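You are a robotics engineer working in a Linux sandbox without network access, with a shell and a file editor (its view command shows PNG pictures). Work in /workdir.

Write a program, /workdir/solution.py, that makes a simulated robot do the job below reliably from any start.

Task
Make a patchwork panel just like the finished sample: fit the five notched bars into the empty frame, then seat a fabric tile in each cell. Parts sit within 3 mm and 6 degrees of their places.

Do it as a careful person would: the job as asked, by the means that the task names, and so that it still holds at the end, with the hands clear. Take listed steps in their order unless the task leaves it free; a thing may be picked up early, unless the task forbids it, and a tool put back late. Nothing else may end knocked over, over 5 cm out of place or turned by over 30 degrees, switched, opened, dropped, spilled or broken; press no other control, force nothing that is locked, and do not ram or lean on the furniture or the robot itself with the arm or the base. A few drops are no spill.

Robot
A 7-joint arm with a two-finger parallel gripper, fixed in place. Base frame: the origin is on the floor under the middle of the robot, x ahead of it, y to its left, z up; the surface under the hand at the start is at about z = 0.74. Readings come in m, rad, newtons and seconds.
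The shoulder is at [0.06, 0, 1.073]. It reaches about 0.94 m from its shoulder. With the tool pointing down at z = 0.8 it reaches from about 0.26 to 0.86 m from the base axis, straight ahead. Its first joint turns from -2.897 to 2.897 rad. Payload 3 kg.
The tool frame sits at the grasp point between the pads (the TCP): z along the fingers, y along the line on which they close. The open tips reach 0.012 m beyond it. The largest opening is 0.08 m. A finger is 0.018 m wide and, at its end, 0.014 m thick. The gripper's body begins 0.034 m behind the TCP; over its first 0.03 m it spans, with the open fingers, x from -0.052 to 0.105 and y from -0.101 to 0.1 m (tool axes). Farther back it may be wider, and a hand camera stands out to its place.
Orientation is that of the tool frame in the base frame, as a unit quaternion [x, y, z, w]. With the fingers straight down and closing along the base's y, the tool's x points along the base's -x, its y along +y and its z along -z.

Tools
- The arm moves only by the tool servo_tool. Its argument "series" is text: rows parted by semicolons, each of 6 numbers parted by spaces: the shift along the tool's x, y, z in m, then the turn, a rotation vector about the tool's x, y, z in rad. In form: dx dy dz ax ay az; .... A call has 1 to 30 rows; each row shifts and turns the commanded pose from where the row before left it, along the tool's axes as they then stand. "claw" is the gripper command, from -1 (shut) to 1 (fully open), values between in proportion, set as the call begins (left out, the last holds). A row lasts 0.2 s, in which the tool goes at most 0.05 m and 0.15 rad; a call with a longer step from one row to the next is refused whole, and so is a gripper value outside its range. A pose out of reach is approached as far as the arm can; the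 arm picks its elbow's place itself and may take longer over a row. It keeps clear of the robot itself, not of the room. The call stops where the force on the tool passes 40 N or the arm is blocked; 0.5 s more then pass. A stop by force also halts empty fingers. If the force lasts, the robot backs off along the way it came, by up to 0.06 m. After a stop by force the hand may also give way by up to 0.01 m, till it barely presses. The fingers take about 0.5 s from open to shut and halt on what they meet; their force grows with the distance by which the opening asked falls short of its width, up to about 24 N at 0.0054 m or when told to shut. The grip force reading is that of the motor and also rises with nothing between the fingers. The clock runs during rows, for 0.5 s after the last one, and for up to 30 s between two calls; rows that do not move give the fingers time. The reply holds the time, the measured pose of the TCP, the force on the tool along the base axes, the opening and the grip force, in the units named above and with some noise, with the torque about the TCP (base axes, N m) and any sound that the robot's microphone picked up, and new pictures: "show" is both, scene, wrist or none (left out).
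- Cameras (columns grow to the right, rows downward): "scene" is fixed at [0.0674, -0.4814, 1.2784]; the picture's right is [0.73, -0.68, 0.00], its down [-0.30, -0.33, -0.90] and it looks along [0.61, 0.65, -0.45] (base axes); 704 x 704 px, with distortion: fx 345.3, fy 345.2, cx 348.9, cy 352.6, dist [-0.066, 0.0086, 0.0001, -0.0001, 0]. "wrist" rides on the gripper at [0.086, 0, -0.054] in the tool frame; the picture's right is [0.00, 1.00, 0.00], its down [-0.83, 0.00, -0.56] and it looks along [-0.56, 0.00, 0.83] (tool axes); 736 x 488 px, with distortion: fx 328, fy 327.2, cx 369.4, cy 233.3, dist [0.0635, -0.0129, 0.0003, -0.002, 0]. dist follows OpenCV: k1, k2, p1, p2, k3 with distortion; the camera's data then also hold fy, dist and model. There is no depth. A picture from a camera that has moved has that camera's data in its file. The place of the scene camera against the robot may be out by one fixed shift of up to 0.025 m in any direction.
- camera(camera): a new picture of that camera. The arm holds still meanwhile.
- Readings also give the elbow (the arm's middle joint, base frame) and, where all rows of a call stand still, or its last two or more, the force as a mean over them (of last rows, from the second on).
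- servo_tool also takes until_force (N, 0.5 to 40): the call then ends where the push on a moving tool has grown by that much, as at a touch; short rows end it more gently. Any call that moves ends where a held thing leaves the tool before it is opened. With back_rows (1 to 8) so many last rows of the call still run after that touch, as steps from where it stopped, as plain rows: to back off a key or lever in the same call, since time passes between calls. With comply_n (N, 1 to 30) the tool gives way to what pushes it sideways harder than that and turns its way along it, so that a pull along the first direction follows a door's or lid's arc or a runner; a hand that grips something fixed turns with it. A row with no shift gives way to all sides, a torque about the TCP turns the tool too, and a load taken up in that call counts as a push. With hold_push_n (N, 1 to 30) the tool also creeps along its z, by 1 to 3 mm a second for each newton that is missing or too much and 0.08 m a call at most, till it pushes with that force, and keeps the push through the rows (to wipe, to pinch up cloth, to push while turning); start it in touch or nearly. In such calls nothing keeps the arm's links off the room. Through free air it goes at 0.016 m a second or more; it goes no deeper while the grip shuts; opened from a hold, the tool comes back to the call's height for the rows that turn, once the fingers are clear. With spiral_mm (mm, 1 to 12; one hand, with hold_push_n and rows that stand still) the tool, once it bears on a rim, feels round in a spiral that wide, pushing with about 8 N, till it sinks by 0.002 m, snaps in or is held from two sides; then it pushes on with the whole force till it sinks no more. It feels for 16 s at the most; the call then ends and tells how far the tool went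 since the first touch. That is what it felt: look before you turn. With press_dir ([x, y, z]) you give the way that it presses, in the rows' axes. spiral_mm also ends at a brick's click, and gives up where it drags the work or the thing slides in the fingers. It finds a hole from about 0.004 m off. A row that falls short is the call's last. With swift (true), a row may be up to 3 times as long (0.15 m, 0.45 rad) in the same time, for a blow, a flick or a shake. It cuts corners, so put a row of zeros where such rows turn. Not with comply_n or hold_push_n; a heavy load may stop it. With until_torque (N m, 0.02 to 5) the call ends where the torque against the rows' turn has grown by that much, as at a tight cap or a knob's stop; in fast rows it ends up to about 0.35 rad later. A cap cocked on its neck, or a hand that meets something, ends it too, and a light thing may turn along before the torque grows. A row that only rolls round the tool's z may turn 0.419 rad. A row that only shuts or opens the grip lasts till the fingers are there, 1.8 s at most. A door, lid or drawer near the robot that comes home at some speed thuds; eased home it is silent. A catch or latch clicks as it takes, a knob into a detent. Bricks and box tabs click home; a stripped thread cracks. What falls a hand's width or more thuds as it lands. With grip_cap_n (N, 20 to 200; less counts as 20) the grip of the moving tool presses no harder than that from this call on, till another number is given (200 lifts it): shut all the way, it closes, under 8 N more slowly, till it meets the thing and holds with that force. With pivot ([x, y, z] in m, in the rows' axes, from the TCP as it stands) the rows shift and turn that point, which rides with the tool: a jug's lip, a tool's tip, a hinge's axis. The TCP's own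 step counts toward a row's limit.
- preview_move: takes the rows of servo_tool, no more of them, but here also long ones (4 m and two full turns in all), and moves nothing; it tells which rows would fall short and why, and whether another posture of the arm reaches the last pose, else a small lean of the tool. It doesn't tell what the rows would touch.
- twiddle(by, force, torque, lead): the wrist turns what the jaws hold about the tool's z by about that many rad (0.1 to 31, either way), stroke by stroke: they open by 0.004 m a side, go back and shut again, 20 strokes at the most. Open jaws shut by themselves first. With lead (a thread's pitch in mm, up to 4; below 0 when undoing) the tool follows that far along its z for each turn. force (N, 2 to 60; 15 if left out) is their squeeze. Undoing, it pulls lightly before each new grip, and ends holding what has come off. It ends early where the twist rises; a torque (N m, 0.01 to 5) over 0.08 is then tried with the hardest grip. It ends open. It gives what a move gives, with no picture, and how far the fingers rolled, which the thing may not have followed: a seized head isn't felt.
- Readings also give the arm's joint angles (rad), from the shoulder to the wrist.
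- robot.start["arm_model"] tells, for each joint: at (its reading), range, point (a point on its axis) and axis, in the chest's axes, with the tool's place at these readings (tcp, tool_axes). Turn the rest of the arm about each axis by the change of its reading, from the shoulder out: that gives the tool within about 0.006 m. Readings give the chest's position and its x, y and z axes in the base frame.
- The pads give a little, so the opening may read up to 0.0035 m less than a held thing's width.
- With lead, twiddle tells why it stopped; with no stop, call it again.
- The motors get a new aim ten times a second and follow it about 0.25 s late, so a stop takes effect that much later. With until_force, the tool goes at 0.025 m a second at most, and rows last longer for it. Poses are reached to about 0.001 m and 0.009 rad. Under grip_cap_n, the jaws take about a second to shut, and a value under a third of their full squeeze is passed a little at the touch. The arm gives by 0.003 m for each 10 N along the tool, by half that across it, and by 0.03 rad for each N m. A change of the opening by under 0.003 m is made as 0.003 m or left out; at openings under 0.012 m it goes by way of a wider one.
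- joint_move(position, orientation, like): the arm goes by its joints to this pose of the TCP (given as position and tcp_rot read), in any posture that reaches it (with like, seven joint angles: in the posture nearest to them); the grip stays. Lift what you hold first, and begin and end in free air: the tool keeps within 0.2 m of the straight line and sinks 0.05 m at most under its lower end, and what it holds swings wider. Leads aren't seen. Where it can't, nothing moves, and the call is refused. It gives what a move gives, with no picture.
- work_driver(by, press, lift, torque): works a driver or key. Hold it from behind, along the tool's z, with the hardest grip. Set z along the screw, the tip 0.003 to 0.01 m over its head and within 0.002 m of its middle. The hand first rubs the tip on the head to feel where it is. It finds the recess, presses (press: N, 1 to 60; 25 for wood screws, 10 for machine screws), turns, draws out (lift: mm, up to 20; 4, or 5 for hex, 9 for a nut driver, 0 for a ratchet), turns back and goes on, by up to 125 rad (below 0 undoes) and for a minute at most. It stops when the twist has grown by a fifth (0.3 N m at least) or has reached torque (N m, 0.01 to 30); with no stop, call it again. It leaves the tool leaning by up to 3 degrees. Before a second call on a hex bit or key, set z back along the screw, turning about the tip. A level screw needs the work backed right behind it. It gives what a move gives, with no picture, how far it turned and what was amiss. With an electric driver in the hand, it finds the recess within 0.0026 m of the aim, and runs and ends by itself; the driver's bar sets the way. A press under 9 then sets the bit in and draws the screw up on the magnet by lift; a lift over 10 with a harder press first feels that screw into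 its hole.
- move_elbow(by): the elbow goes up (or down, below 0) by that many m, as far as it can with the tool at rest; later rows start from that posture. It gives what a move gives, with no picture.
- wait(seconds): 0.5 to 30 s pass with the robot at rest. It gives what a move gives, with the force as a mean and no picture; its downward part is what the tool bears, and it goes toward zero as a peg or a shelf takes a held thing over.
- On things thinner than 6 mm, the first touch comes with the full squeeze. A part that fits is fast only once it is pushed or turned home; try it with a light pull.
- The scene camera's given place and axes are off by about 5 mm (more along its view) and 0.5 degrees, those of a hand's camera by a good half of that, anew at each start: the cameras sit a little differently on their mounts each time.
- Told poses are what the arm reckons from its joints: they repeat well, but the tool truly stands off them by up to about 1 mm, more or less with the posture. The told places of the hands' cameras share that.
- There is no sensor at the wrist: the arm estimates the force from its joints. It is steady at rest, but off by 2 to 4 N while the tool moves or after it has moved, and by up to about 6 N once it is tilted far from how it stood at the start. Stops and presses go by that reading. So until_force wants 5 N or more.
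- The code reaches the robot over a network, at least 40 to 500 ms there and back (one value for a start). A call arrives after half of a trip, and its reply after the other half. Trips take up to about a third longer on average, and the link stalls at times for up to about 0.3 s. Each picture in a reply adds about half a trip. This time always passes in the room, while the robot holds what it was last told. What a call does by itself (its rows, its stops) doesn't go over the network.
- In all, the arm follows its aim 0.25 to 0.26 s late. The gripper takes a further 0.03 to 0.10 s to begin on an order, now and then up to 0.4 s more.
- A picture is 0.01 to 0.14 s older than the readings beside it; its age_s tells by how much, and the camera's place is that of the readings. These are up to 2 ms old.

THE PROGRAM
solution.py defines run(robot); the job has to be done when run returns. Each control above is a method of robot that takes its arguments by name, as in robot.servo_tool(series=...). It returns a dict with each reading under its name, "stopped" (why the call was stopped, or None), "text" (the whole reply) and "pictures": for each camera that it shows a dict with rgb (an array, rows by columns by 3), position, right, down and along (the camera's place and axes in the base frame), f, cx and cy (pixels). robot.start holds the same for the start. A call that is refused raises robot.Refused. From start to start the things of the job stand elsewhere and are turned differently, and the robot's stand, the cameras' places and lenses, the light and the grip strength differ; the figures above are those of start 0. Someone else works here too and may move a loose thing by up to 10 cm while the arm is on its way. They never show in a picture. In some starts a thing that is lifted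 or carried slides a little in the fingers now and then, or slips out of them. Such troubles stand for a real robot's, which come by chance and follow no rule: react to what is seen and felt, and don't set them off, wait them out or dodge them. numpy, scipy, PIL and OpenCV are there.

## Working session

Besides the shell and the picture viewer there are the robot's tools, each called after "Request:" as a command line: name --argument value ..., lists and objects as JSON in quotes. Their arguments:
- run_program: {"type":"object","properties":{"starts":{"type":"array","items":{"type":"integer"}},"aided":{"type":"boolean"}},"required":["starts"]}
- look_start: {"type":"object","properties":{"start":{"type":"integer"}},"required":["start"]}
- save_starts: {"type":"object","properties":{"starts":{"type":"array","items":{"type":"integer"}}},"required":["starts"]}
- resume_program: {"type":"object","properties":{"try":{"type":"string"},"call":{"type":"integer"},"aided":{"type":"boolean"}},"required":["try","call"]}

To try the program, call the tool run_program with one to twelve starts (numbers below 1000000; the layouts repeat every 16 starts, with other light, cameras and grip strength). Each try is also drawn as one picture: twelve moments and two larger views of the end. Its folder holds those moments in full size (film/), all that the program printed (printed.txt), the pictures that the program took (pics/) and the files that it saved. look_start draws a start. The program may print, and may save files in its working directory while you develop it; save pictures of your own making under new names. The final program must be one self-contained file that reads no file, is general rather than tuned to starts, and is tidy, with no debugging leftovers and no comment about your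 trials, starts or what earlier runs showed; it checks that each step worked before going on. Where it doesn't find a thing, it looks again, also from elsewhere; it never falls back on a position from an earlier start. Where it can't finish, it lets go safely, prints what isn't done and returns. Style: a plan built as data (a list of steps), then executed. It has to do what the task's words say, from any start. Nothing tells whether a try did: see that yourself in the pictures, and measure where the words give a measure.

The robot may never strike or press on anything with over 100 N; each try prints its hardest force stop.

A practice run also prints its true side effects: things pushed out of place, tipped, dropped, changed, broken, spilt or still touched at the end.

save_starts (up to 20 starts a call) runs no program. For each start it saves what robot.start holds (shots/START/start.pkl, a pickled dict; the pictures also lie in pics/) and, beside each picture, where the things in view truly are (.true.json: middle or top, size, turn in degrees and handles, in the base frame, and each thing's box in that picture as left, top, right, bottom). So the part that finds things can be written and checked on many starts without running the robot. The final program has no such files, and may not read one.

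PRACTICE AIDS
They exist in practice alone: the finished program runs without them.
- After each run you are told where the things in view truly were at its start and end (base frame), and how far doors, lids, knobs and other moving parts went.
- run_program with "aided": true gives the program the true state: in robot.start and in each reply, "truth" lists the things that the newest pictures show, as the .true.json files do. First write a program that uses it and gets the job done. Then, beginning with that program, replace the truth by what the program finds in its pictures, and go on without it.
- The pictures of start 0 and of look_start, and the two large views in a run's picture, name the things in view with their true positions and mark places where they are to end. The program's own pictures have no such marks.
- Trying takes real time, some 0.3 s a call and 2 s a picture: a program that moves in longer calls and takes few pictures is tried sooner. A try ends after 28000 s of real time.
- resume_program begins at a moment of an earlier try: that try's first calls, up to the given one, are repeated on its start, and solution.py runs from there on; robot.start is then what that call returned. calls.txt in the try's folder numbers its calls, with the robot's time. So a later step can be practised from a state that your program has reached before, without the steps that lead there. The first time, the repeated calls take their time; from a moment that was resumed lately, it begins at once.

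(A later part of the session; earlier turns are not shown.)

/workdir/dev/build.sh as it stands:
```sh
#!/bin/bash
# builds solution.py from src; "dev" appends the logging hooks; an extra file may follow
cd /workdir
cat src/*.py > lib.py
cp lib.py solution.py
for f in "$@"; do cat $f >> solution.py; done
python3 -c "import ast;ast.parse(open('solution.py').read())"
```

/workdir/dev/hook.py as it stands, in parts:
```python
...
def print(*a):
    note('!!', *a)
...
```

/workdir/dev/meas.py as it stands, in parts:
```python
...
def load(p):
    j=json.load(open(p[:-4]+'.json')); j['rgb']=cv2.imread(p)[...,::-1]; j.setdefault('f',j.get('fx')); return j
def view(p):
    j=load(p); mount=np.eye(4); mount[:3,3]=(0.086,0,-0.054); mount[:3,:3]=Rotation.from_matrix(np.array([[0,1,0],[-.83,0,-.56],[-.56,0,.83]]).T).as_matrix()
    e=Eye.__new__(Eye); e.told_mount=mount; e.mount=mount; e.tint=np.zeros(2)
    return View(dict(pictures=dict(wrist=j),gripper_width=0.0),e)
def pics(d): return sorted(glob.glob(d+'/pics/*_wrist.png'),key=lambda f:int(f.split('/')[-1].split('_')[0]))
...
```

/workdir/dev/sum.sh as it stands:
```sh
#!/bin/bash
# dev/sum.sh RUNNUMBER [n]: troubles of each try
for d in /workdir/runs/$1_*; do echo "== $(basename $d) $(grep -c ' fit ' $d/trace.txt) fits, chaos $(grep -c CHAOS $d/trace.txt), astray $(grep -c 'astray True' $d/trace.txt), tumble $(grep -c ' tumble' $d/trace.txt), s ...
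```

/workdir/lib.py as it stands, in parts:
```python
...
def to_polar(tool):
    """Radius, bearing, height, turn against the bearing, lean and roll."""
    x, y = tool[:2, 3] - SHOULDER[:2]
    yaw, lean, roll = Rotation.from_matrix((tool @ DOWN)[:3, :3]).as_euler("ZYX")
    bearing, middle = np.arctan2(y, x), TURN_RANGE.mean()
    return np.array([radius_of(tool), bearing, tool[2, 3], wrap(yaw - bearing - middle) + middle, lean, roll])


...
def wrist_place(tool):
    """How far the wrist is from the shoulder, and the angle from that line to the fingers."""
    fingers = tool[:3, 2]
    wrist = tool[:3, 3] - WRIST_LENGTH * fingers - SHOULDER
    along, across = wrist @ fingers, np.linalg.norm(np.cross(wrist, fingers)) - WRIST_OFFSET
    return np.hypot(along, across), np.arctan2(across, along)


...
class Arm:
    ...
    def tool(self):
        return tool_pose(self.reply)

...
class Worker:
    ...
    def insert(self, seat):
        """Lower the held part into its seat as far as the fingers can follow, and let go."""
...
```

View /tmp/a.png

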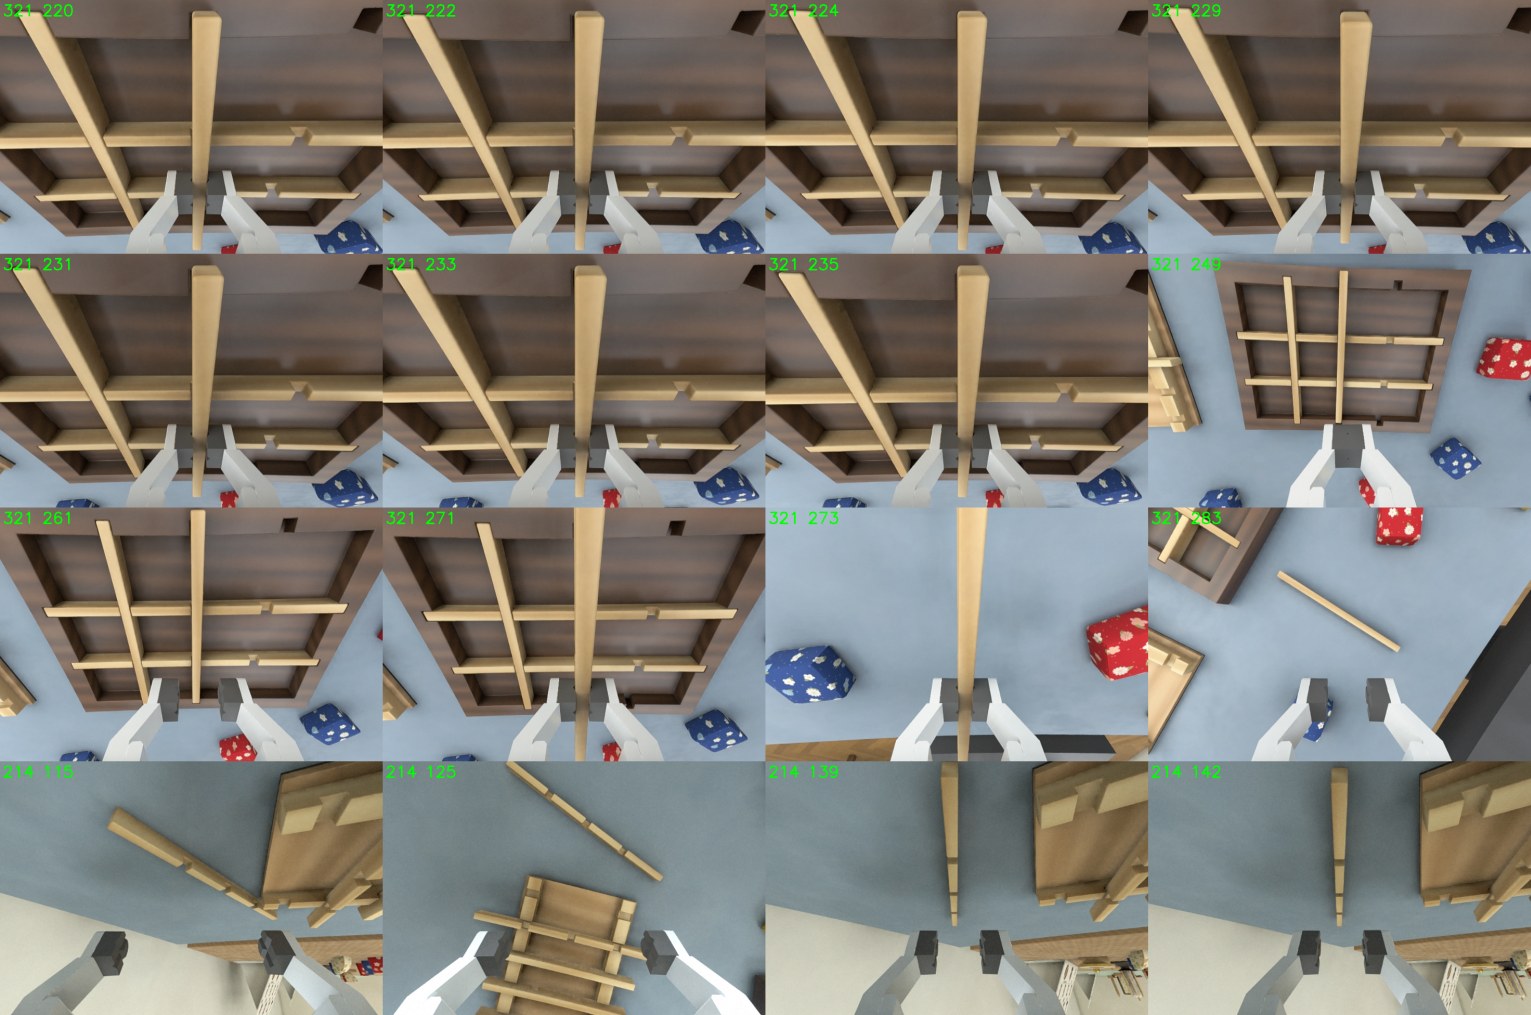

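```bash
cd /workdir && dev/build.sh dev/hook.py && cat dev/ins.py | head -30
```

```text
import glob,sys
for f in sorted(glob.glob(f'/workdir/runs/{sys.argv[1]}_*/trace.txt')):
    n=None; out=[]
    for l in open(f):
        w=l.split()
        if len(w)<2: continue
        if w[1]=='pick': kind=w[2].split('(')[0]; kind=kind[0] if kind in('long','short') else 't'
        if w[1]=='insert': n=0
        elif n is not None and w[1]=='lower': n+=1
        elif n is not None and w[1] in('let_go','!!'):
            out.append(kind+str(n)+('' if w[1]=='let_go' else 'X' if 'not go in' in l else '?')); n=None
    print(f[14:27],*out)
```

Request:
run_program --starts '[321]'

```text
start 321: the program ran to its end; ended at 1018 s after 577 calls; force stops 0; side effects: none; picture: runs/048_start321/film.png
truly, at the start (base frame, m): empty panel frame middle [0.634, 0.037, 0.752], turned -92.0 degrees; long lattice bar middle [0.795, 0.339, 0.751], turned -149.0 degrees; long lattice bar middle [0.675, 0.32, 0.762], turned -90.0 degrees; short lattice bar middle [0.635, 0.319, 0.762], turned -90.0 degrees; short lattice bar middle [0.595, 0.319, 0.762], turned -90.0 degrees; short lattice bar middle [0.555, 0.319, 0.762], turned -90.0 degrees; red fabric tile middle [0.494, -0.374, 0.752], turned 96.0 degrees; two-colour fabric tile middle [0.701, -0.305, 0.752], turned 151.0 degrees; two-colour fabric tile middle [0.571, -0.258, 0.752], turned -146.0 degrees; red fabric tile middle [0.901, -0.164, 0.752], turned -8.0 degrees; yellow fabric tile middle [0.591, 0.45, 0.752], turned 97.0 degrees; blue fabric tile middle [0.474, -0.14, 0.752], turned 139.0 degrees; blue fabric tile middle [0.379, 0.241, 0.752], turned 96.0 degrees; yellow fabric tile middle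 [0.3, -0.135, 0.752], turned 95.0 degrees; red fabric tile middle [0.788, -0.108, 0.752], turned -13.0 degrees; two-colour fabric tile middle [0.723, -0.208, 0.752], turned 111.0 degrees
truly, at the end (base frame, m):
```

```bash
cd /workdir && cp bak/solution_046.py solution.py; dev/sum.sh 048; python3 dev/ins.py 048; python3 dev/ins.py 042; python3 dev/ins.py 039; grep -n -A32 'fit short' runs/048_start321/trace.txt | sed -n 34,64p | cut -c1-170
```

```text
== 048_start321 18 fits, chaos 0, astray 1, tumble 0, stand 0, survey 1,  577 END clock 1017.5 cpu 58
 510 !! yellow-2,4: stopped in row 10: the held thing left the tool
 577 !! The panel is finished.
048_start321/ l1 l1 s1 s1 s1 t1 t1 t1 t1 t1 t1 t1 t1 t1 t1 t1 t0? t1
042_start104/ l1 l1 s1 s3 s1 t1 t1 t1 t1 t1 t1 t1 t1 t1 t1 t1 t1
042_start108/ l1 l1 s1 s4X s1 s1 t1 t1 t1 t1 t1 t1 t1 t1 t1 t1 t1 t1
042_start109/ l1 l1 s1 s1 s1 t1 t1 t1 t1 t1 t1 t1 t1 t1 t1 t1 t1
042_start110/ l1 l1 s1 s1 s3 t1 t1 t1 t1 t1 t1 t1 t1 t1 t1 t1 t1
042_start111/ l1 l1 s1 s1 s1 t1 t2 t1 t1 t1 t1 t1 t1 t1 t2 t1 t1
042_start112/ l1 l1 s1 s1 s1 t1 t1 t1 t1 t1 t1 t1 t1 t1 t1 t1 t1
042_start113/ l1 l1 s4 s1 s1 t2 t1 t1 t1 t1 t1 t1 t1 t1 t1 t1 t1
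042_start114/ l1 l1 s1 s1 s1 t2 t4X t2 t1 t1 t1 t1 t1 t1 t1 t1 t1 t1
042_start115/ l1 l1 s1 s3 s1 t1 t1 t1 t3 t1 t1 t2 t1 t1 t2 t1 t1
039_start100/ l1 l1 s1 s1 s1 t1 t1 t1 t1 t1 t1 t1 t1 t1 t1 t1 t1
039_start101/ l1 l1 s1 s1 s1 t1 t1 t1 t1 t1 t1 t1 t1 t1 t1 t1 t1
039_start102/ l1 l1 s1 s1 s1 t1 t1 t1 t1 t1 t1 t1 t1 t1 t1 t1 t1
039_start103/ l1 l1 s1 s1 s1 t1 t1 t1 t1 t1 t1 t1 t1 t1 t3 t1 t1
039_start104/
039_start105/ l1 l1 s1 s1 s1 t1 t1 t1 t1 t1 t1 t1 t1 t1 t1 t1 t2
039_start106/ l1 l1 s1 s1 s2 t1 t1 t2 t1 t2 t1 t1 t1 t1 t1 t1 t1
039_start107/ l2 l1 s1 s1 s2 t1 t1 t1 t2 t1 t1 t1 t1 t1 t1 t1 t1
76- 188  pick red(0.404 -0.024 0.740 27) grip([ 0.  0. 20.] o64 ypr[90.  0.  0.])
77- 198   measure_held -> 0.97 w47.5 [-0.4 -0.4 -0.4 | -3 -0 0]
78- 198  insert
79- 200   sight -> 0.97 0.89 [0.1 -0.8 39.6 | 1 -1 -0] hand [-0.1 0.1 -0.1 | 4 -0 1] F[0.3, 1.4, -0.9]
80- 202   sight -> 0.95 0.96 [0.0 -0.6 17.2 | 6 -1 -1] hand [-0.0 0.0 0.0 | 9 -0 1] F[0.1, 0.4, -1.0]
81- 204   sight -> 0.95 0.96 [0.5 0.2 17.1 | 7 -1 -1] hand [-0.1 0.1 -0.0 | 10 -0 1] F[0.8, 0.0, -1.3]
82- 205   lower -> -0.3
83- 205   let_go 0.05
84- 208  press red(0.580 0.126 0.750 -2)
85- 211   STOP stopped in row 13: touch [-0.2, 0.3, 0.0] 0.0
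86- 212 fit red
87- 212  pick red(0.494 -0.374 0.740 5) grip([ 0.  0. 20.] o64 ypr[90.  0.  0.])
88- 223   measure_held -> 0.95 w47.5 [-0.4 -0.9 1.0 | -7 0 -0]
89- 223  insert
90- 226   sight -> 0.70 0.86 [0.7 2.8 37.9 | 55 -5 7] hand [-0.3 1.0 -2.4 | 57 -0 1] F[-1.8, 0.7, -1.1]
91- 228   sight -> 0.93 0.81 [-0.3 -0.6 17.3 | -37 0 2] hand [-0.2 0.6 -3.0 | 21 -0 0] F[0.6, -0.9, -1.1]
92- 230   sight -> 0.92 0.81 [0.6 -1.1 17.0 | -14 3 2] hand [-0.1 0.3 -2.8 | 15 -0 -0] F[0.4, -2.5, -0.6]
93- 232   sight -> 0.92 0.81 [-0.0 0.1 16.8 | -9 -2 1] hand [-0.1 0.3 -2.8 | 13 -0 -0] F[0.7, -1.3, -2.4]
94- 233   lower -> 0.5
95- 233   let_go 0.05
96- 237  press red(0.695 0.121 0.750 -2)
```

```bash
cd /workdir && dev/build.sh && cmp solution.py runs/047_start323/solution.py && echo identical && tail -12 solution.py
```

```text
identical

def run(robot):
    worker, plan = Worker(robot), []
    try:
        persist(worker, "finding the parts", worker.explore)
        plan = make_plan(persist(worker, "reading the sample", worker.read_sample))
        execute(worker, plan)
        print("The panel is finished.")
    except Trouble as trouble:
        undone = ", ".join(step.name for step in still_to_do(worker, plan)) if plan else "the whole panel"
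        print(f"Stopped: {trouble}. Not done: {undone or 'the last check'}.")
        worker.withdraw()
```

Request:
run_program --starts '[4004,4005,4006,4007,4008,4009,4010,4011,4012,4013,4014,4015]'

```text
start 4004: the program ran to its end; ended at 1141 s after 570 calls; force stops 0; side effects: none; picture: runs/049_start4004/film.png
truly, at the start (base frame, m): empty panel frame middle [0.66, 0.02, 0.752], turned -90.0 degrees; long lattice bar middle [0.795, 0.319, 0.762], turned -98.0 degrees; long lattice bar middle [0.86, 0.335, 0.747], turned 63.0 degrees; short lattice bar middle [0.715, 0.33, 0.762], turned -98.0 degrees; short lattice bar middle [0.676, 0.336, 0.762], turned -98.0 degrees; short lattice bar middle [0.636, 0.341, 0.762], turned -98.0 degrees; red fabric tile middle [0.362, -0.209, 0.752], turned -74.0 degrees; two-colour fabric tile middle [0.819, -0.421, 0.752], turned 26.0 degrees; two-colour fabric tile middle [0.657, -0.346, 0.752], turned -5.0 degrees; red fabric tile middle [0.544, -0.367, 0.752], turned -160.0 degrees; yellow fabric tile middle [0.421, 0.236, 0.752], turned -83.0 degrees; blue fabric tile middle [0.49, 0.011, 0.752], turned -77.0 degrees; blue fabric tile middle [0.574, 0.512, 0.752], turned -82.0 degrees; yellow fabric tile middle [0.441, -0.151, 0.752], turned -30.0 degrees; red fabric tile middle [0.62, -0.157, 0.752], turned -48.0 degrees; two-colour fabric tile middle [0.643, -0.26, 0.752], turned 128.0 degrees
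truly, at the end (base frame, m): 
The panel is finished.

start 4005: the program ran to its end; ended at 907 s after 589 calls; force stops 0; side effects: none; picture: runs/049_start4005/film.png
truly, at the start (base frame, m): empty panel frame middle [0.664, 0.088, 0.752], turned -96.0 degrees; long lattice bar middle [0.817, 0.423, 0.747], turned 100.0 degrees; long lattice bar middle [0.697, 0.356, 0.762], turned -116.0 degrees; short lattice bar middle [0.661, 0.374, 0.762], turned -116.0 degrees; short lattice bar middle [0.625, 0.392, 0.762], turned -116.0 degrees; short lattice bar middle [0.589, 0.41, 0.762], turned -116.0 degrees; red fabric tile middle [0.694, -0.194, 0.752], turned 1.0 degrees; two-colour fabric tile middle [0.843, -0.251, 0.752], turned 165.0 degrees; two-colour fabric tile middle [0.764, -0.128, 0.752], turned 6.0 degrees; red fabric tile middle [0.603, -0.303, 0.752], turned -107.0 degrees; yellow fabric tile middle [0.488, 0.407, 0.752], turned 70.0 degrees; blue fabric tile middle [0.669, -0.428, 0.752], turned 91.0 degrees; blue fabric tile middle [0.453, 0.049, 0.752], turned -85.0 degrees; yellow fabric tile middle [0.298, -0.22, 0.752], turned 159.0 degrees; red fabric tile middle [0.475, -0.098, 0.752], turned -156.0 degrees; two-colour fabric tile middle [0.456, -0.31, 0.752], turned 101.0 degrees
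truly, at the end (base frame, m): empty panel frame middle [0.664, 0.088, 0.752], turned -96.0 degrees; long lattice bar middle [0.692, 0.085, 0.757], turned 84.0 degrees; long lattice bar middle [0.636, 0.091, 0.757], turned -96.0 degrees; short lattice bar middle [0.67, 0.145, 0.757], turned 174.0 degrees; short lattice bar middle [0.664, 0.088, 0.757], turned 174.0 degrees; short lattice bar middle [0.658, 0.031, 0.757], turned 174.0 degrees; red fabric tile middle [0.617, 0.179, 0.762], turned -6.0 degrees; two-colour fabric tile middle [0.718, 0.053, 0.762], turned -96.0 degrees; two-colour fabric tile middle [0.604, 0.066, 0.762], turned 173.0 degrees; red fabric tile middle [0.73, 0.167, 0.762], turned -7.0 degrees; yellow fabric tile middle [0.673, 0.174, 0.762], turned 84.0 degrees; blue fabric tile middle [0.661, 0.06, 0.762], turned 84.0 degrees; blue fabric tile middle [0.667, 0.117, 0.762], turned -96.0 degrees; yellow fabric tile middle [0.654, 0.003, 0.762], turned 84.0 degrees; red fabric tile middle [0.712, -0.004, 0.762], turned 174.0 degrees; two-colour fabric tile middle [0.725, 0.11, 0.762], turned -6.0 degrees
two-colour tile in row 3, column 3: the fingers did not close on the part
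The panel is finished.

start 4006: the program ran to its end; ended at 1049 s after 534 calls; force stops 0; side effects: none; picture: runs/049_start4006/film.png
truly, at the start (base frame, m): empty panel frame middle [0.566, 0.033, 0.752], turned 176.0 degrees; long lattice bar middle [0.859, 0.367, 0.747], turned -74.0 degrees; long lattice bar middle [0.758, 0.367, 0.762], turned -104.0 degrees; short lattice bar middle [0.719, 0.376, 0.762], turned -104.0 degrees; short lattice bar middle [0.681, 0.386, 0.762], turned -104.0 degrees; short lattice bar middle [0.642, 0.396, 0.762], turned -104.0 degrees; red fabric tile middle [0.487, -0.262, 0.752], turned -138.0 degrees; two-colour fabric tile middle [0.661, -0.142, 0.752], turned -81.0 degrees; two-colour fabric tile middle [0.573, -0.326, 0.752], turned -147.0 degrees; red fabric tile middle [0.671, -0.382, 0.752], turned -2.0 degrees; yellow fabric tile middle [0.77, 0.085, 0.752], turned -123.0 degrees; blue fabric tile middle [0.846, -0.208, 0.752], turned -7.0 degrees; blue fabric tile middle [0.68, 0.542, 0.752], turned 25.0 degrees; yellow fabric tile middle [0.7, -0.298, 0.752], turned -95.0 degrees; red fabric tile middle [0.504, -0.15, 0.752], turned -98.0 degrees; two-colour fabric tile middle [0.682, -0.216, 0.752], turned -69.0 degrees
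truly, at the end (base frame, m): 
The panel is finished.

start 4007: the program ran to its end; ended at 847 s after 505 calls; force stops 0; side effects: none; picture: runs/049_start4007/film.png
truly, at the start (base frame, m): empty panel frame middle [0.634, 0.091, 0.752], turned 90.0 degrees; long lattice bar middle [0.809, 0.472, 0.747], turned 91.0 degrees; long lattice bar middle [0.697, 0.436, 0.762], turned -115.0 degrees; short lattice bar middle [0.661, 0.453, 0.762], turned -115.0 degrees; short lattice bar middle [0.624, 0.469, 0.762], turned -115.0 degrees; short lattice bar middle [0.588, 0.486, 0.762], turned -115.0 degrees; red fabric tile middle [0.434, 0.013, 0.752], turned 178.0 degrees; two-colour fabric tile middle [0.675, -0.108, 0.752], turned 164.0 degrees; two-colour fabric tile middle [0.438, 0.145, 0.752], turned 90.0 degrees; red fabric tile middle [0.789, -0.083, 0.752], turned 17.0 degrees; yellow fabric tile middle [0.316, 0.315, 0.752], turned -99.0 degrees; blue fabric tile middle [0.571, -0.128, 0.752], turned -28.0 degrees; blue fabric tile middle [0.87, 0.256, 0.752], turned 103.0 degrees; yellow fabric tile middle [0.601, -0.242, 0.752], turned 26.0 degrees; red fabric tile middle [0.343, -0.202, 0.752], turned -144.0 degrees; two-colour fabric tile middle [0.46, -0.255, 0.752], turned 41.0 degrees
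truly, at the end (base frame, m): 
The panel is finished.

start 4008: the program ran to its end; ended at 955 s after 589 calls; force stops 0; side effects: none; picture: runs/049_start4008/film.png
truly, at the start (base frame, m): empty panel frame middle [0.634, -0.057, 0.752], turned -91.0 degrees; long lattice bar middle [0.826, 0.26, 0.747], turned -89.0 degrees; long lattice bar middle [0.719, 0.207, 0.762], turned -88.0 degrees; short lattice bar middle [0.679, 0.205, 0.762], turned -88.0 degrees; short lattice bar middle [0.639, 0.204, 0.762], turned -88.0 degrees; short lattice bar middle [0.599, 0.202, 0.762], turned -88.0 degrees; red fabric tile middle [0.407, -0.39, 0.752], turned -41.0 degrees; two-colour fabric tile middle [0.771, -0.431, 0.752], turned 175.0 degrees; two-colour fabric tile middle [0.412, -0.109, 0.752], turned -95.0 degrees; red fabric tile middle [0.64, -0.322, 0.752], turned 104.0 degrees; yellow fabric tile middle [0.424, 0.171, 0.752], turned 70.0 degrees; blue fabric tile middle [0.899, -0.239, 0.752], turned 146.0 degrees; blue fabric tile middle [0.485, 0.349, 0.752], turned -106.0 degrees; yellow fabric tile middle [0.747, -0.277, 0.752], turned -158.0 degrees; red fabric tile middle [0.562, -0.385, 0.752], turned -23.0 degrees; two-colour fabric tile middle [0.385, -0.203, 0.752], turned -81.0 degrees
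truly, at the end (base frame, m): 
The panel is finished.

start 4009: the program ran to its end; ended at 845 s after 525 calls; force stops 0; side effects: none; picture: runs/049_start4009/film.png
truly, at the start (base frame, m): empty panel frame middle [0.682, -0.054, 0.752], turned -7.0 degrees; long lattice bar middle [0.834, 0.212, 0.762], turned -97.0 degrees; long lattice bar middle [0.899, 0.249, 0.747], turned -88.0 degrees; short lattice bar middle [0.755, 0.222, 0.762], turned -97.0 degrees; short lattice bar middle [0.715, 0.226, 0.762], turned -97.0 degrees; short lattice bar middle [0.675, 0.231, 0.762], turned -97.0 degrees; red fabric tile middle [0.809, -0.252, 0.752], turned -141.0 degrees; two-colour fabric tile middle [0.713, -0.232, 0.752], turned 110.0 degrees; two-colour fabric tile middle [0.426, -0.387, 0.752], turned 135.0 degrees; red fabric tile middle [0.436, -0.162, 0.752], turned -69.0 degrees; yellow fabric tile middle [0.594, 0.375, 0.752], turned 140.0 degrees; blue fabric tile middle [0.475, -0.086, 0.752], turned 0.0 degrees; blue fabric tile middle [0.34, 0.209, 0.752], turned -155.0 degrees; yellow fabric tile middle [0.659, -0.368, 0.752], turned -17.0 degrees; red fabric tile middle [0.754, -0.363, 0.752], turned -79.0 degrees; two-colour fabric tile middle [0.622, -0.254, 0.752], turned -119.0 degrees
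truly, at the end (base frame, m): 
The panel is finished.

start 4010: the program ran to its end; ended at 996 s after 583 calls; force stops 0; side effects: none; picture: runs/049_start4010/film.png
truly, at the start (base frame, m): empty panel frame middle [0.675, -0.016, 0.752], turned -175.0 degrees; long lattice bar middle [0.867, 0.306, 0.762], turned -100.0 degrees; long lattice bar middle [0.828, 0.314, 0.762], turned -100.0 degrees; short lattice bar middle [0.789, 0.321, 0.762], turned -100.0 degrees; short lattice bar middle [0.749, 0.328, 0.762], turned -100.0 degrees; short lattice bar middle [0.71, 0.335, 0.762], turned -100.0 degrees; red fabric tile middle [0.442, 0.104, 0.752], turned -161.0 degrees; two-colour fabric tile middle [0.347, -0.257, 0.752], turned 85.0 degrees; two-colour fabric tile middle [0.873, -0.251, 0.752], turned -29.0 degrees; red fabric tile middle [0.52, -0.232, 0.752], turned -160.0 degrees; yellow fabric tile middle [0.451, 0.324, 0.752], turned -159.0 degrees; blue fabric tile middle [0.624, -0.425, 0.752], turned -123.0 degrees; blue fabric tile middle [0.619, 0.518, 0.752], turned 30.0 degrees; yellow fabric tile middle [0.695, -0.188, 0.752], turned -5.0 degrees; red fabric tile middle [0.487, -0.392, 0.752], turned 127.0 degrees; two-colour fabric tile middle [0.777, -0.222, 0.752], turned 40.0 degrees
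truly, at the end (base frame, m): empty panel frame middle [0.675, -0.016, 0.752], turned -175.0 degrees; long lattice bar middle [0.678, -0.044, 0.757], turned -175.0 degrees; long lattice bar middle [0.673, 0.013, 0.757], turned -175.0 degrees; short lattice bar middle [0.732, -0.011, 0.757], turned -85.0 degrees; short lattice bar middle [0.675, -0.016, 0.757], turned -85.0 degrees; short lattice bar middle [0.618, -0.021, 0.757], turned -85.0 degrees; red fabric tile middle [0.595, -0.081, 0.762], turned -175.0 degrees; two-colour fabric tile middle [0.698, 0.044, 0.762], turned 5.0 degrees; two-colour fabric tile middle [0.652, -0.075, 0.762], turned -175.0 degrees; red fabric tile middle [0.584, 0.033, 0.762], turned -175.0 degrees; yellow fabric tile middle [0.59, -0.023, 0.762], turned -175.0 degrees; blue fabric tile middle [0.703, -0.013, 0.762], turned -85.0 degrees; blue fabric tile middle [0.647, -0.018, 0.762], turned 5.0 degrees; yellow fabric tile middle [0.761, -0.008, 0.762], turned 5.0 degrees; red fabric tile middle [0.766, -0.066, 0.762], turned -175.0 degrees; two-colour fabric tile middle [0.641, 0.038, 0.762], turned 95.0 degrees
The panel is finished.

start 4011: the program ran to its end; ended at 948 s after 541 calls; force stops 0; side effects: none; picture: runs/049_start4011/film.png
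truly, at the start (base frame, m): empty panel frame middle [0.673, 0.105, 0.752], turned 15.0 degrees; long lattice bar middle [0.849, 0.364, 0.747], turned -125.0 degrees; long lattice bar middle [0.433, 0.26, 0.747], turned 1.0 degrees; short lattice bar middle [0.691, 0.37, 0.762], turned -90.0 degrees; short lattice bar middle [0.651, 0.37, 0.762], turned -90.0 degrees; short lattice bar middle [0.611, 0.37, 0.762], turned -90.0 degrees; red fabric tile middle [0.438, -0.071, 0.752], turned -139.0 degrees; two-colour fabric tile middle [0.792, -0.215, 0.752], turned 97.0 degrees; two-colour fabric tile middle [0.699, -0.417, 0.752], turned 147.0 degrees; red fabric tile middle [0.713, -0.165, 0.752], turned 142.0 degrees; yellow fabric tile middle [0.448, 0.32, 0.752], turned -58.0 degrees; blue fabric tile middle [0.635, -0.143, 0.752], turned 5.0 degrees; blue fabric tile middle [0.417, 0.188, 0.752], turned 101.0 degrees; yellow fabric tile middle [0.444, -0.238, 0.752], turned 95.0 degrees; red fabric tile middle [0.598, -0.254, 0.752], turned -150.0 degrees; two-colour fabric tile middle [0.863, -0.304, 0.752], turned 0.0 degrees
truly, at the end (base frame, m): empty panel frame middle [0.674, 0.105, 0.752], turned 15.0 degrees; long lattice bar middle [0.667, 0.132, 0.757], turned 15.0 degrees; long lattice bar middle [0.681, 0.077, 0.757], turned 15.0 degrees; short lattice bar middle [0.73, 0.119, 0.757], turned -75.0 degrees; short lattice bar middle [0.674, 0.105, 0.757], turned -75.0 degrees; short lattice bar middle [0.619, 0.09, 0.757], turned -75.0 degrees; red fabric tile middle [0.606, 0.027, 0.762], turned -165.0 degrees; two-colour fabric tile middle [0.662, 0.042, 0.762], turned -165.0 degrees; two-colour fabric tile middle [0.632, 0.152, 0.762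], turned 105.0 degrees; red fabric tile middle [0.742, 0.182, 0.762], turned 105.0 degrees; yellow fabric tile middle [0.757, 0.126, 0.762], turned -76.0 degrees; blue fabric tile middle [0.646, 0.098, 0.762], turned 15.0 degrees; blue fabric tile middle [0.702, 0.112, 0.762], turned 105.0 degrees; yellow fabric tile middle [0.592, 0.082, 0.762], turned 104.0 degrees; red fabric tile middle [0.771, 0.072, 0.762], turned -165.0 degrees; two-colour fabric tile middle [0.687, 0.168, 0.762], turned 15.0 degrees
gathering far parts: the part is not where it was
The panel is finished.

start 4012: the program ran to its end; ended at 992 s after 560 calls; force stops 0; side effects: none; picture: runs/049_start4012/film.png
truly, at the start (base frame, m): empty panel frame middle [0.477, 0.027, 0.752], turned 57.0 degrees; long lattice bar middle [0.765, 0.326, 0.762], turned -84.0 degrees; long lattice bar middle [0.725, 0.322, 0.762], turned -84.0 degrees; short lattice bar middle [0.686, 0.318, 0.762], turned -84.0 degrees; short lattice bar middle [0.646, 0.313, 0.762], turned -84.0 degrees; short lattice bar middle [0.606, 0.309, 0.762], turned -84.0 degrees; red fabric tile middle [0.685, -0.016, 0.752], turned 153.0 degrees; two-colour fabric tile middle [0.671, -0.352, 0.752], turned 85.0 degrees; two-colour fabric tile middle [0.484, -0.183, 0.752], turned 61.0 degrees; red fabric tile middle [0.764, -0.437, 0.752], turned 151.0 degrees; yellow fabric tile middle [0.468, 0.28, 0.752], turned 77.0 degrees; blue fabric tile middle [0.377, -0.205, 0.752], turned 122.0 degrees; blue fabric tile middle [0.569, 0.471, 0.752], turned -86.0 degrees; yellow fabric tile middle [0.864, -0.26, 0.752], turned -128.0 degrees; red fabric tile middle [0.776, -0.137, 0.752],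 turned 6.0 degrees; two-colour fabric tile middle [0.472, -0.335, 0.752], turned 48.0 degrees
truly, at the end (base frame, m): 
two-colour tile in row 3, column 2: the arm was stopped: stopped in row 5: the held thing left the tool; the commanded pose is now the measured one
The panel is finished.

start 4013: the program ran to its end; ended at 796 s after 501 calls; force stops 0; side effects: none; picture: runs/049_start4013/film.png
truly, at the start (base frame, m): empty panel frame middle [0.628, 0.029, 0.752], turned 162.0 degrees; long lattice bar middle [0.74, 0.322, 0.762], turned -85.0 degrees; long lattice bar middle [0.7, 0.318, 0.762], turned -85.0 degrees; short lattice bar middle [0.661, 0.315, 0.762], turned -85.0 degrees; short lattice bar middle [0.621, 0.312, 0.762], turned -85.0 degrees; short lattice bar middle [0.581, 0.308, 0.762], turned -85.0 degrees; red fabric tile middle [0.779, -0.232, 0.752], turned -57.0 degrees; two-colour fabric tile middle [0.664, -0.171, 0.752], turned -122.0 degrees; two-colour fabric tile middle [0.566, -0.206, 0.752], turned -96.0 degrees; red fabric tile middle [0.695, -0.297, 0.752], turned 122.0 degrees; yellow fabric tile middle [0.385, 0.383, 0.752], turned 32.0 degrees; blue fabric tile middle [0.693, -0.402, 0.752], turned -5.0 degrees; blue fabric tile middle [0.604, 0.48, 0.752], turned 116.0 degrees; yellow fabric tile middle [0.411, -0.354, 0.752], turned 98.0 degrees; red fabric tile middle [0.611, -0.352, 0.752], turned 54.0 degrees; two-colour fabric tile middle [0.615, -0.278, 0.752], turned -87.0 degrees
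truly, at the end (base frame, m): 
yellow tile in row 2, column 1: the fingers did not close on the part
The panel is finished.

start 4014: the program ran to its end; ended at 894 s after 558 calls; force stops 0; side effects: none; picture: runs/049_start4014/film.png
truly, at the start (base frame, m): empty panel frame middle [0.724, -0.064, 0.752], turned -90.0 degrees; long lattice bar middle [0.723, 0.239, 0.762], turned -86.0 degrees; long lattice bar middle [0.684, 0.236, 0.762], turned -86.0 degrees; short lattice bar middle [0.644, 0.233, 0.762], turned -86.0 degrees; short lattice bar middle [0.604, 0.23, 0.762], turned -86.0 degrees; short lattice bar middle [0.564, 0.227, 0.762], turned -86.0 degrees; red fabric tile middle [0.678, -0.302, 0.752], turned 26.0 degrees; two-colour fabric tile middle [0.819, -0.346, 0.752], turned -100.0 degrees; two-colour fabric tile middle [0.669, -0.454, 0.752], turned -90.0 degrees; red fabric tile middle [0.402, -0.191, 0.752], turned -174.0 degrees; yellow fabric tile middle [0.614, 0.371, 0.752], turned -26.0 degrees; blue fabric tile middle [0.57, -0.367, 0.752], turned -172.0 degrees; blue fabric tile middle [0.908, 0.106, 0.752], turned 92.0 degrees; yellow fabric tile middle [0.572, -0.499, 0.752], turned -170.0 degrees; red fabric tile middle [0.504, -0.156, 0.752], turned -110.0 degrees; two-colour fabric tile middle [0.487, -0.251, 0.752], turned 72.0 degrees
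truly, at the end (base frame, m): 
red tile in row 1, column 1: the arm was stopped: stopped in row 10: the held thing left the tool; the commanded pose is now the measured one
yellow tile in row 2, column 1: the arm was stopped: stopped in row 2: the held thing left the tool; the commanded pose is now the measured one
yellow tile in row 2, column 1: the arm was stopped: out of reach
yellow tile in row 2, column 1: the arm was stopped: out of reach
yellow tile in row 2, column 1: the arm was stopped: out of reach
yellow tile in row 2, column 1: the arm was stopped: out of reach
yellow tile in row 2, column 1: the arm was stopped: out of reach
yellow tile in row 2, column 1: the arm was stopped: out of reach
yellow tile in row 2, column 1: the arm was stopped: out of reach
yellow tile in row 2, column 1: the arm was stopped: out of reach
yellow tile in row 2, column 1: the arm was stopped: out of reach
yellow tile in row 2, column 1: the arm was stopped: out of reach
yellow tile in row 2, column 1: the arm was stopped: out of reach
Stopped: gave up on yellow tile in row 2, column 1. Not done: yellow tile in row 2, column 1, blue tile in row 2, column 3, blue tile in row 2, column 2, yellow tile in row 2, column 4.

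start 4015: the program ran to its end; ended at 918 s after 521 calls; force stops 0; side effects: none; picture: runs/049_start4015/film.png
truly, at the start (base frame, m): empty panel frame middle [0.739, 0.045, 0.752], turned -74.0 degrees; long lattice bar middle [0.597, 0.436, 0.747], turned -104.0 degrees; long lattice bar middle [0.577, 0.136, 0.747], turned 96.0 degrees; short lattice bar middle [0.842, 0.326, 0.762], turned -118.0 degrees; short lattice bar middle [0.806, 0.345, 0.762], turned -118.0 degrees; short lattice bar middle [0.771, 0.363, 0.762], turned -118.0 degrees; red fabric tile middle [0.557, -0.196, 0.752], turned 136.0 degrees; two-colour fabric tile middle [0.759, -0.162, 0.752], turned -101.0 degrees; two-colour fabric tile middle [0.412, -0.092, 0.752], turned 140.0 degrees; red fabric tile middle [0.548, -0.05, 0.752], turned -72.0 degrees; yellow fabric tile middle [0.396, 0.027, 0.752], turned 36.0 degrees; blue fabric tile middle [0.399, -0.232, 0.752], turned 79.0 degrees; blue fabric tile middle [0.508, 0.04, 0.752], turned 94.0 degrees; yellow fabric tile middle [0.721, -0.399, 0.752], turned -134.0 degrees; red fabric tile middle [0.603, -0.419, 0.752], turned -27.0 degrees; two-colour fabric tile middle [0.761, -0.297, 0.752], turned -12.0 degrees
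truly, at the end (base frame, m): empty panel frame middle [0.739, 0.045, 0.752], turned -74.0 degrees; long lattice bar middle [0.767, 0.053, 0.757], turned -74.0 degrees; long lattice bar middle [0.712, 0.037, 0.757], turned 106.0 degrees; short lattice bar middle [0.724, 0.1, 0.757], turned -164.0 degrees; short lattice bar middle [0.739, 0.045, 0.757], turned -164.0 degrees; short lattice bar middle [0.755, -0.01, 0.757], turned -164.0 degrees; red fabric tile middle [0.708, -0.053, 0.762], turned 106.0 degrees; two-colour fabric tile middle [0.676, 0.056, 0.762], turned 106.0 degrees; two-colour fabric tile middle [0.693, 0.001, 0.762], turned -164.0 degrees; red fabric tile middle [0.77, 0.143, 0.762], turned -74.0 degrees; yellow fabric tile middle [0.716, 0.127, 0.762], turned 16.0 degrees; blue fabric tile middle [0.747, 0.018, 0.762], turned 106.0 degrees; blue fabric tile middle [0.732, 0.072, 0.762], turned 106.0 degrees; yellow fabric tile middle [0.764, -0.038, 0.762], turned -164.0 degrees; red fabric tile middle [0.818, -0.022, 0.762], turned 16.0 degrees; two-colour fabric tile middle [0.787, 0.088, 0.762], turned 16.0 degrees
The panel is finished.
```

View /workdir/runs/049_start4014/film.png

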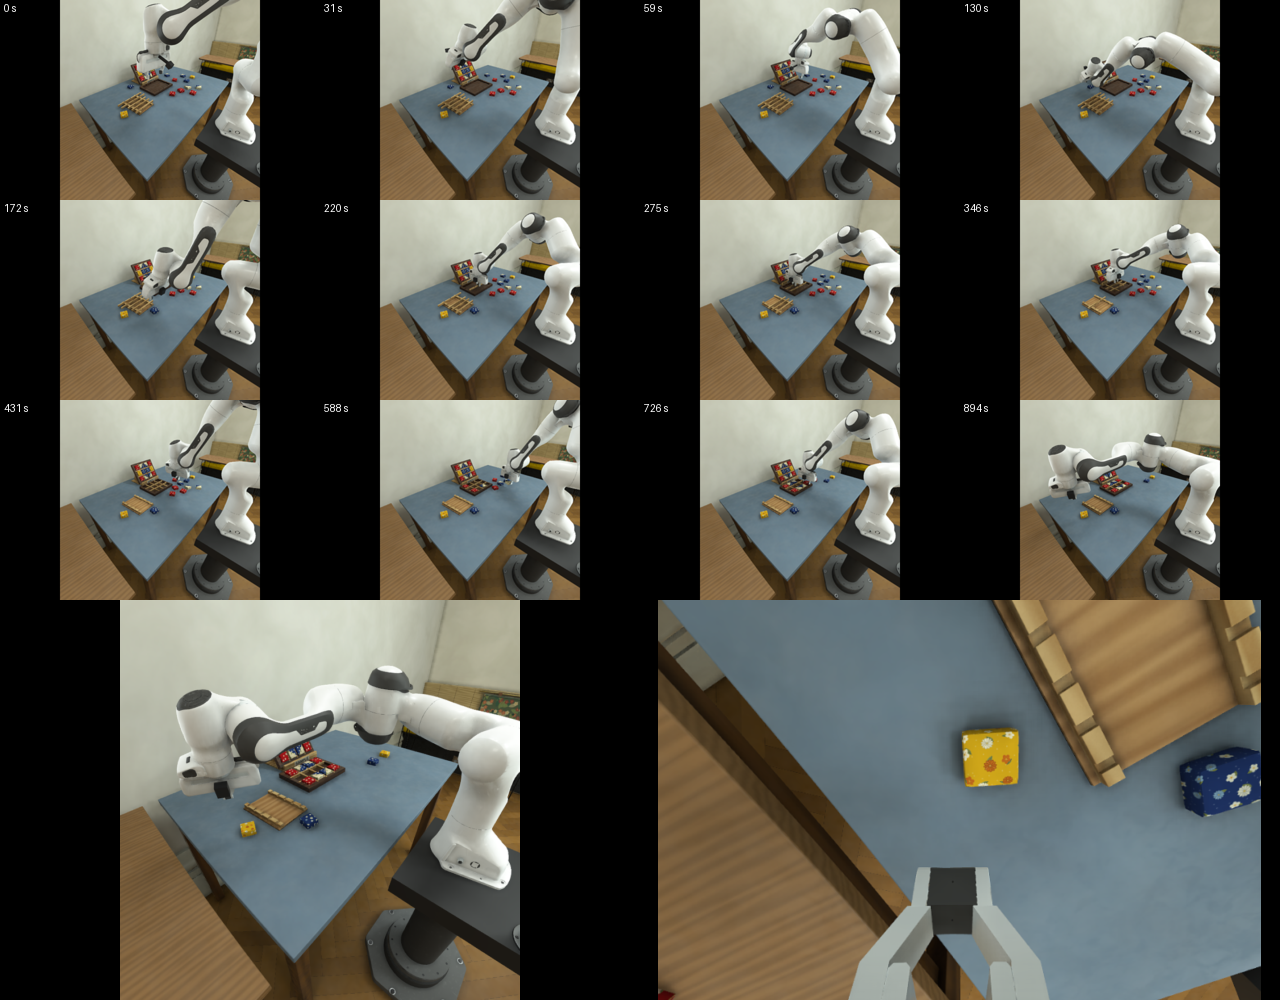

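```bash
cd /workdir && tail -62 runs/049_start4014/calls.txt | awk '{printf "%s:%s:%s ",$1,$2,substr($4,1,5)}'; echo; python3 - <<'E'
import sys,json; sys.path.insert(0,'/workdir/dev')
from meas import *
for p in pics('/workdir/runs/049_start4014')[-14:]:
    v=view(p); q=to_polar(v.tool); print(p[-13:-10],v.tool[:3,3].round(3),round(q[0],3),np.degrees(q[[1,3,4,5]]).round(0),np.round(wrist_place(v.tool),3))
E
```

```text
497:824.7:servo 498:825.6:move_ 499:826.4:servo 500:827.8:servo 501:828.6:servo 502:830.2:servo 503:831.6:move_ 504:832.4:servo 505:834.0:servo 506:834.9:move_ 507:835.7:servo 508:836.9:servo 509:837.7:servo 510:839.3:servo 511:840.7:move_ 512:841.5:servo 513:843.1:servo 514:844.0:move_ 515:844.7:servo 516:846.2:servo 517:847.0:servo 518:848.5:servo 519:849.9:move_ 520:850.7:servo 521:852.3:servo 522:853.2:move_ 523:854.0:servo 524:855.4:servo 525:856.2:servo 526:857.8:servo 527:859.1:move_ 528:859.9:servo 529:861.5:servo 530:862.4:move_ 531:863.2:servo 532:864.6:servo 533:865.4:servo 534:867.0:servo 535:868.4:move_ 536:869.1:servo 537:870.8:servo 538:871.6:move_ 539:872.4:servo 540:873.9:servo 541:874.7:servo 542:876.3:servo 543:877.6:move_ 544:878.4:servo 545:880.0:servo 546:880.9:move_ 547:881.7:servo 548:883.1:servo 549:883.9:servo 550:885.5:servo 551:886.8:move_ 552:887.6:servo 553:889.3:servo 554:890.2:move_ 555:891.0:servo 556:892.4:servo 557:893.2:servo 558:894.0:servo 
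550 [0.603 0.382 0.89 ] 0.664 [ 35. 115.  15.   0.] [0.556 1.497]
553 [0.637 0.382 0.89 ] 0.692 [ 34. 116.  15.   0.] [0.583 1.489]
558 [0.603 0.383 0.89 ] 0.664 [ 35. 115.  15.   0.] [0.556 1.497]
561 [0.637 0.383 0.89 ] 0.693 [ 34. 116.  15.   0.] [0.584 1.489]
567 [0.603 0.382 0.889] 0.663 [ 35. 115.  15.  -0.] [0.555 1.495]
570 [0.638 0.383 0.891] 0.693 [ 34. 117.  15.  -0.] [0.584 1.487]
575 [0.602 0.382 0.891] 0.663 [ 35. 115.  15.   0.] [0.555 1.499]
578 [0.637 0.383 0.89 ] 0.693 [ 34. 116.  15.   0.] [0.584 1.488]
583 [0.603 0.382 0.89 ] 0.663 [ 35. 115.  15.   0.] [0.556 1.498]
586 [0.637 0.382 0.89 ] 0.692 [ 33. 117.  15.   0.] [0.583 1.491]
591 [0.602 0.382 0.891] 0.663 [ 35. 115.  15.  -0.] [0.555 1.498]
594 [0.637 0.383 0.89 ] 0.693 [ 34. 116.  15.  -0.] [0.583 1.486]
599 [0.602 0.382 0.89 ] 0.664 [ 35. 115.  15.   0.] [0.555 1.496]
602 [0.637 0.382 0.89 ] 0.692 [ 33. 116.  15.   0.] [0.584 1.492]
```

```bash
cd /workdir && grep -n move_elbow runs/049_start4014/calls.txt | head -4; sed -n 445,470p runs/049_start4014/calls.txt | awk '{printf "%s:%s:%s ",$1,$2,substr($4,1,5)}'; echo; for d in runs/04[679]_*; do echo -n "${d##*start}:$(grep -c move_elbow $d/calls.txt) "; done; echo; python3 - <<'E'
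import sys,json; sys.path.insert(0,'/workdir/dev')
from meas import *
for p in pics('/workdir/runs/049_start4014')[-27:-20]:
    v=view(p); q=to_polar(v.tool); print(p[-13:-10],v.tool[:3,3].round(3),round(q[0],3),np.degrees(q[[1,3,4,5]]).round(0),np.round(wrist_place(v.tool),3))
import pickle
s=pickle.load(open(sorted(glob.glob('/workdir/shots/*/start.pkl'))[0],'rb')); m=s['arm_model']
print(type(m), m.keys() if isinstance(m,dict) else ''); print(str(m)[:1500])
E
```

```text
8:8 16.4 s move_elbow
21:21 47.3 s move_elbow
26:26 59.4 s move_elbow
59:59 151.8 s move_elbow
445:754.7:servo 446:755.5:servo 447:759.0:servo 448:760.3:move_ 449:761.1:servo 450:763.0:servo 451:763.8:servo 452:765.5:servo 453:766.6:servo 454:768.0:servo 455:769.2:servo 456:770.4:servo 457:771.4:servo 458:774.8:servo 459:776.0:servo 460:780.5:servo 461:781.4:move_ 462:782.8:servo 463:783.6:servo 464:784.7:servo 465:786.7:servo 466:787.9:servo 467:789.3:servo 468:790.4:servo 469:791.2:servo 470:793.4:servo 
200:11 201:6 202:6 203:3 204:6 205:6 206:13 207:3 208:5 209:9 210:6 211:4 212:5 213:3 214:4 215:8 316:10 317:2 318:10 319:4 320:5 321:9 322:3 323:3 4004:4 4005:4 4006:6 4007:3 4008:13 4009:6 4010:5 4011:4 4012:8 4013:3 4014:64 4015:3 
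482 [ 0.678 -0.3    0.82 ] 0.687 [-26. 142.  -0.   0.] [0.601 1.499]
490 [ 0.677 -0.301  0.809] 0.686 [-26. 142.  -0.   0.] [0.601 1.477]
493 [ 0.78  -0.149  0.809] 0.736 [-12. 102.  -1.   0.] [0.651 1.486]
495 [ 0.781 -0.149  0.786] 0.736 [-12. 101.  -0.  -0.] [0.653 1.447]
508 [0.611 0.371 0.818] 0.665 [ 34. 120.  -0.   0.] [0.579 1.489]
517 [0.603 0.382 0.891] 0.664 [ 35. 115.  15.  -0.] [0.556 1.497]
520 [0.637 0.382 0.89 ] 0.692 [ 33. 117.  15.   0.] [0.583 1.489]
<class 'dict'> dict_keys(['at', 'range', 'point', 'axis', 'slides', 'tcp', 'tool_axes'])
{'at': [0.99397, -0.03578, 0.00192, 2.19283, -0.00052, 0.98629, 0.99536], 'range': [[-2.86234, 2.86234], [-1.72788, 1.72788], [-2.86234, 2.86234], [0.10472, 3.03687], [-2.86234, 2.86234], [-0.57596, 3.12414], [-3.64774, 2.07694]], 'point': [[0.06, 0.0, 0.0], [0.06, 0.0, 0.0], [0.0538, -0.0095, 0.3158], [0.0987, 0.0597, 0.3187], [0.2975, 0.3665, 0.175], [0.2975, 0.3665, 0.175], [0.3452, 0.4401, 0.0679]], 'axis': [[0.0, 0.0, 1.0], [-0.8382, 0.5453, 0.0], [-0.0195, -0.03, 0.9994], [-0.8392, 0.5438, -0.0001], [0.453, 0.6991, -0.5532], [-0.8394, 0.5436, -0.0005], [-0.0006, -0.0017, -1.0]], 'slides': [False, False, False, False, False, False, False], 'tcp': [0.3452, 0.44, -0.0321], 'tool_axes': [[-1.0, -0.0008, 0.0006], [-0.0008, 1.0, -0.0017], [-0.0006, -0.0017, -1.0]]}
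```

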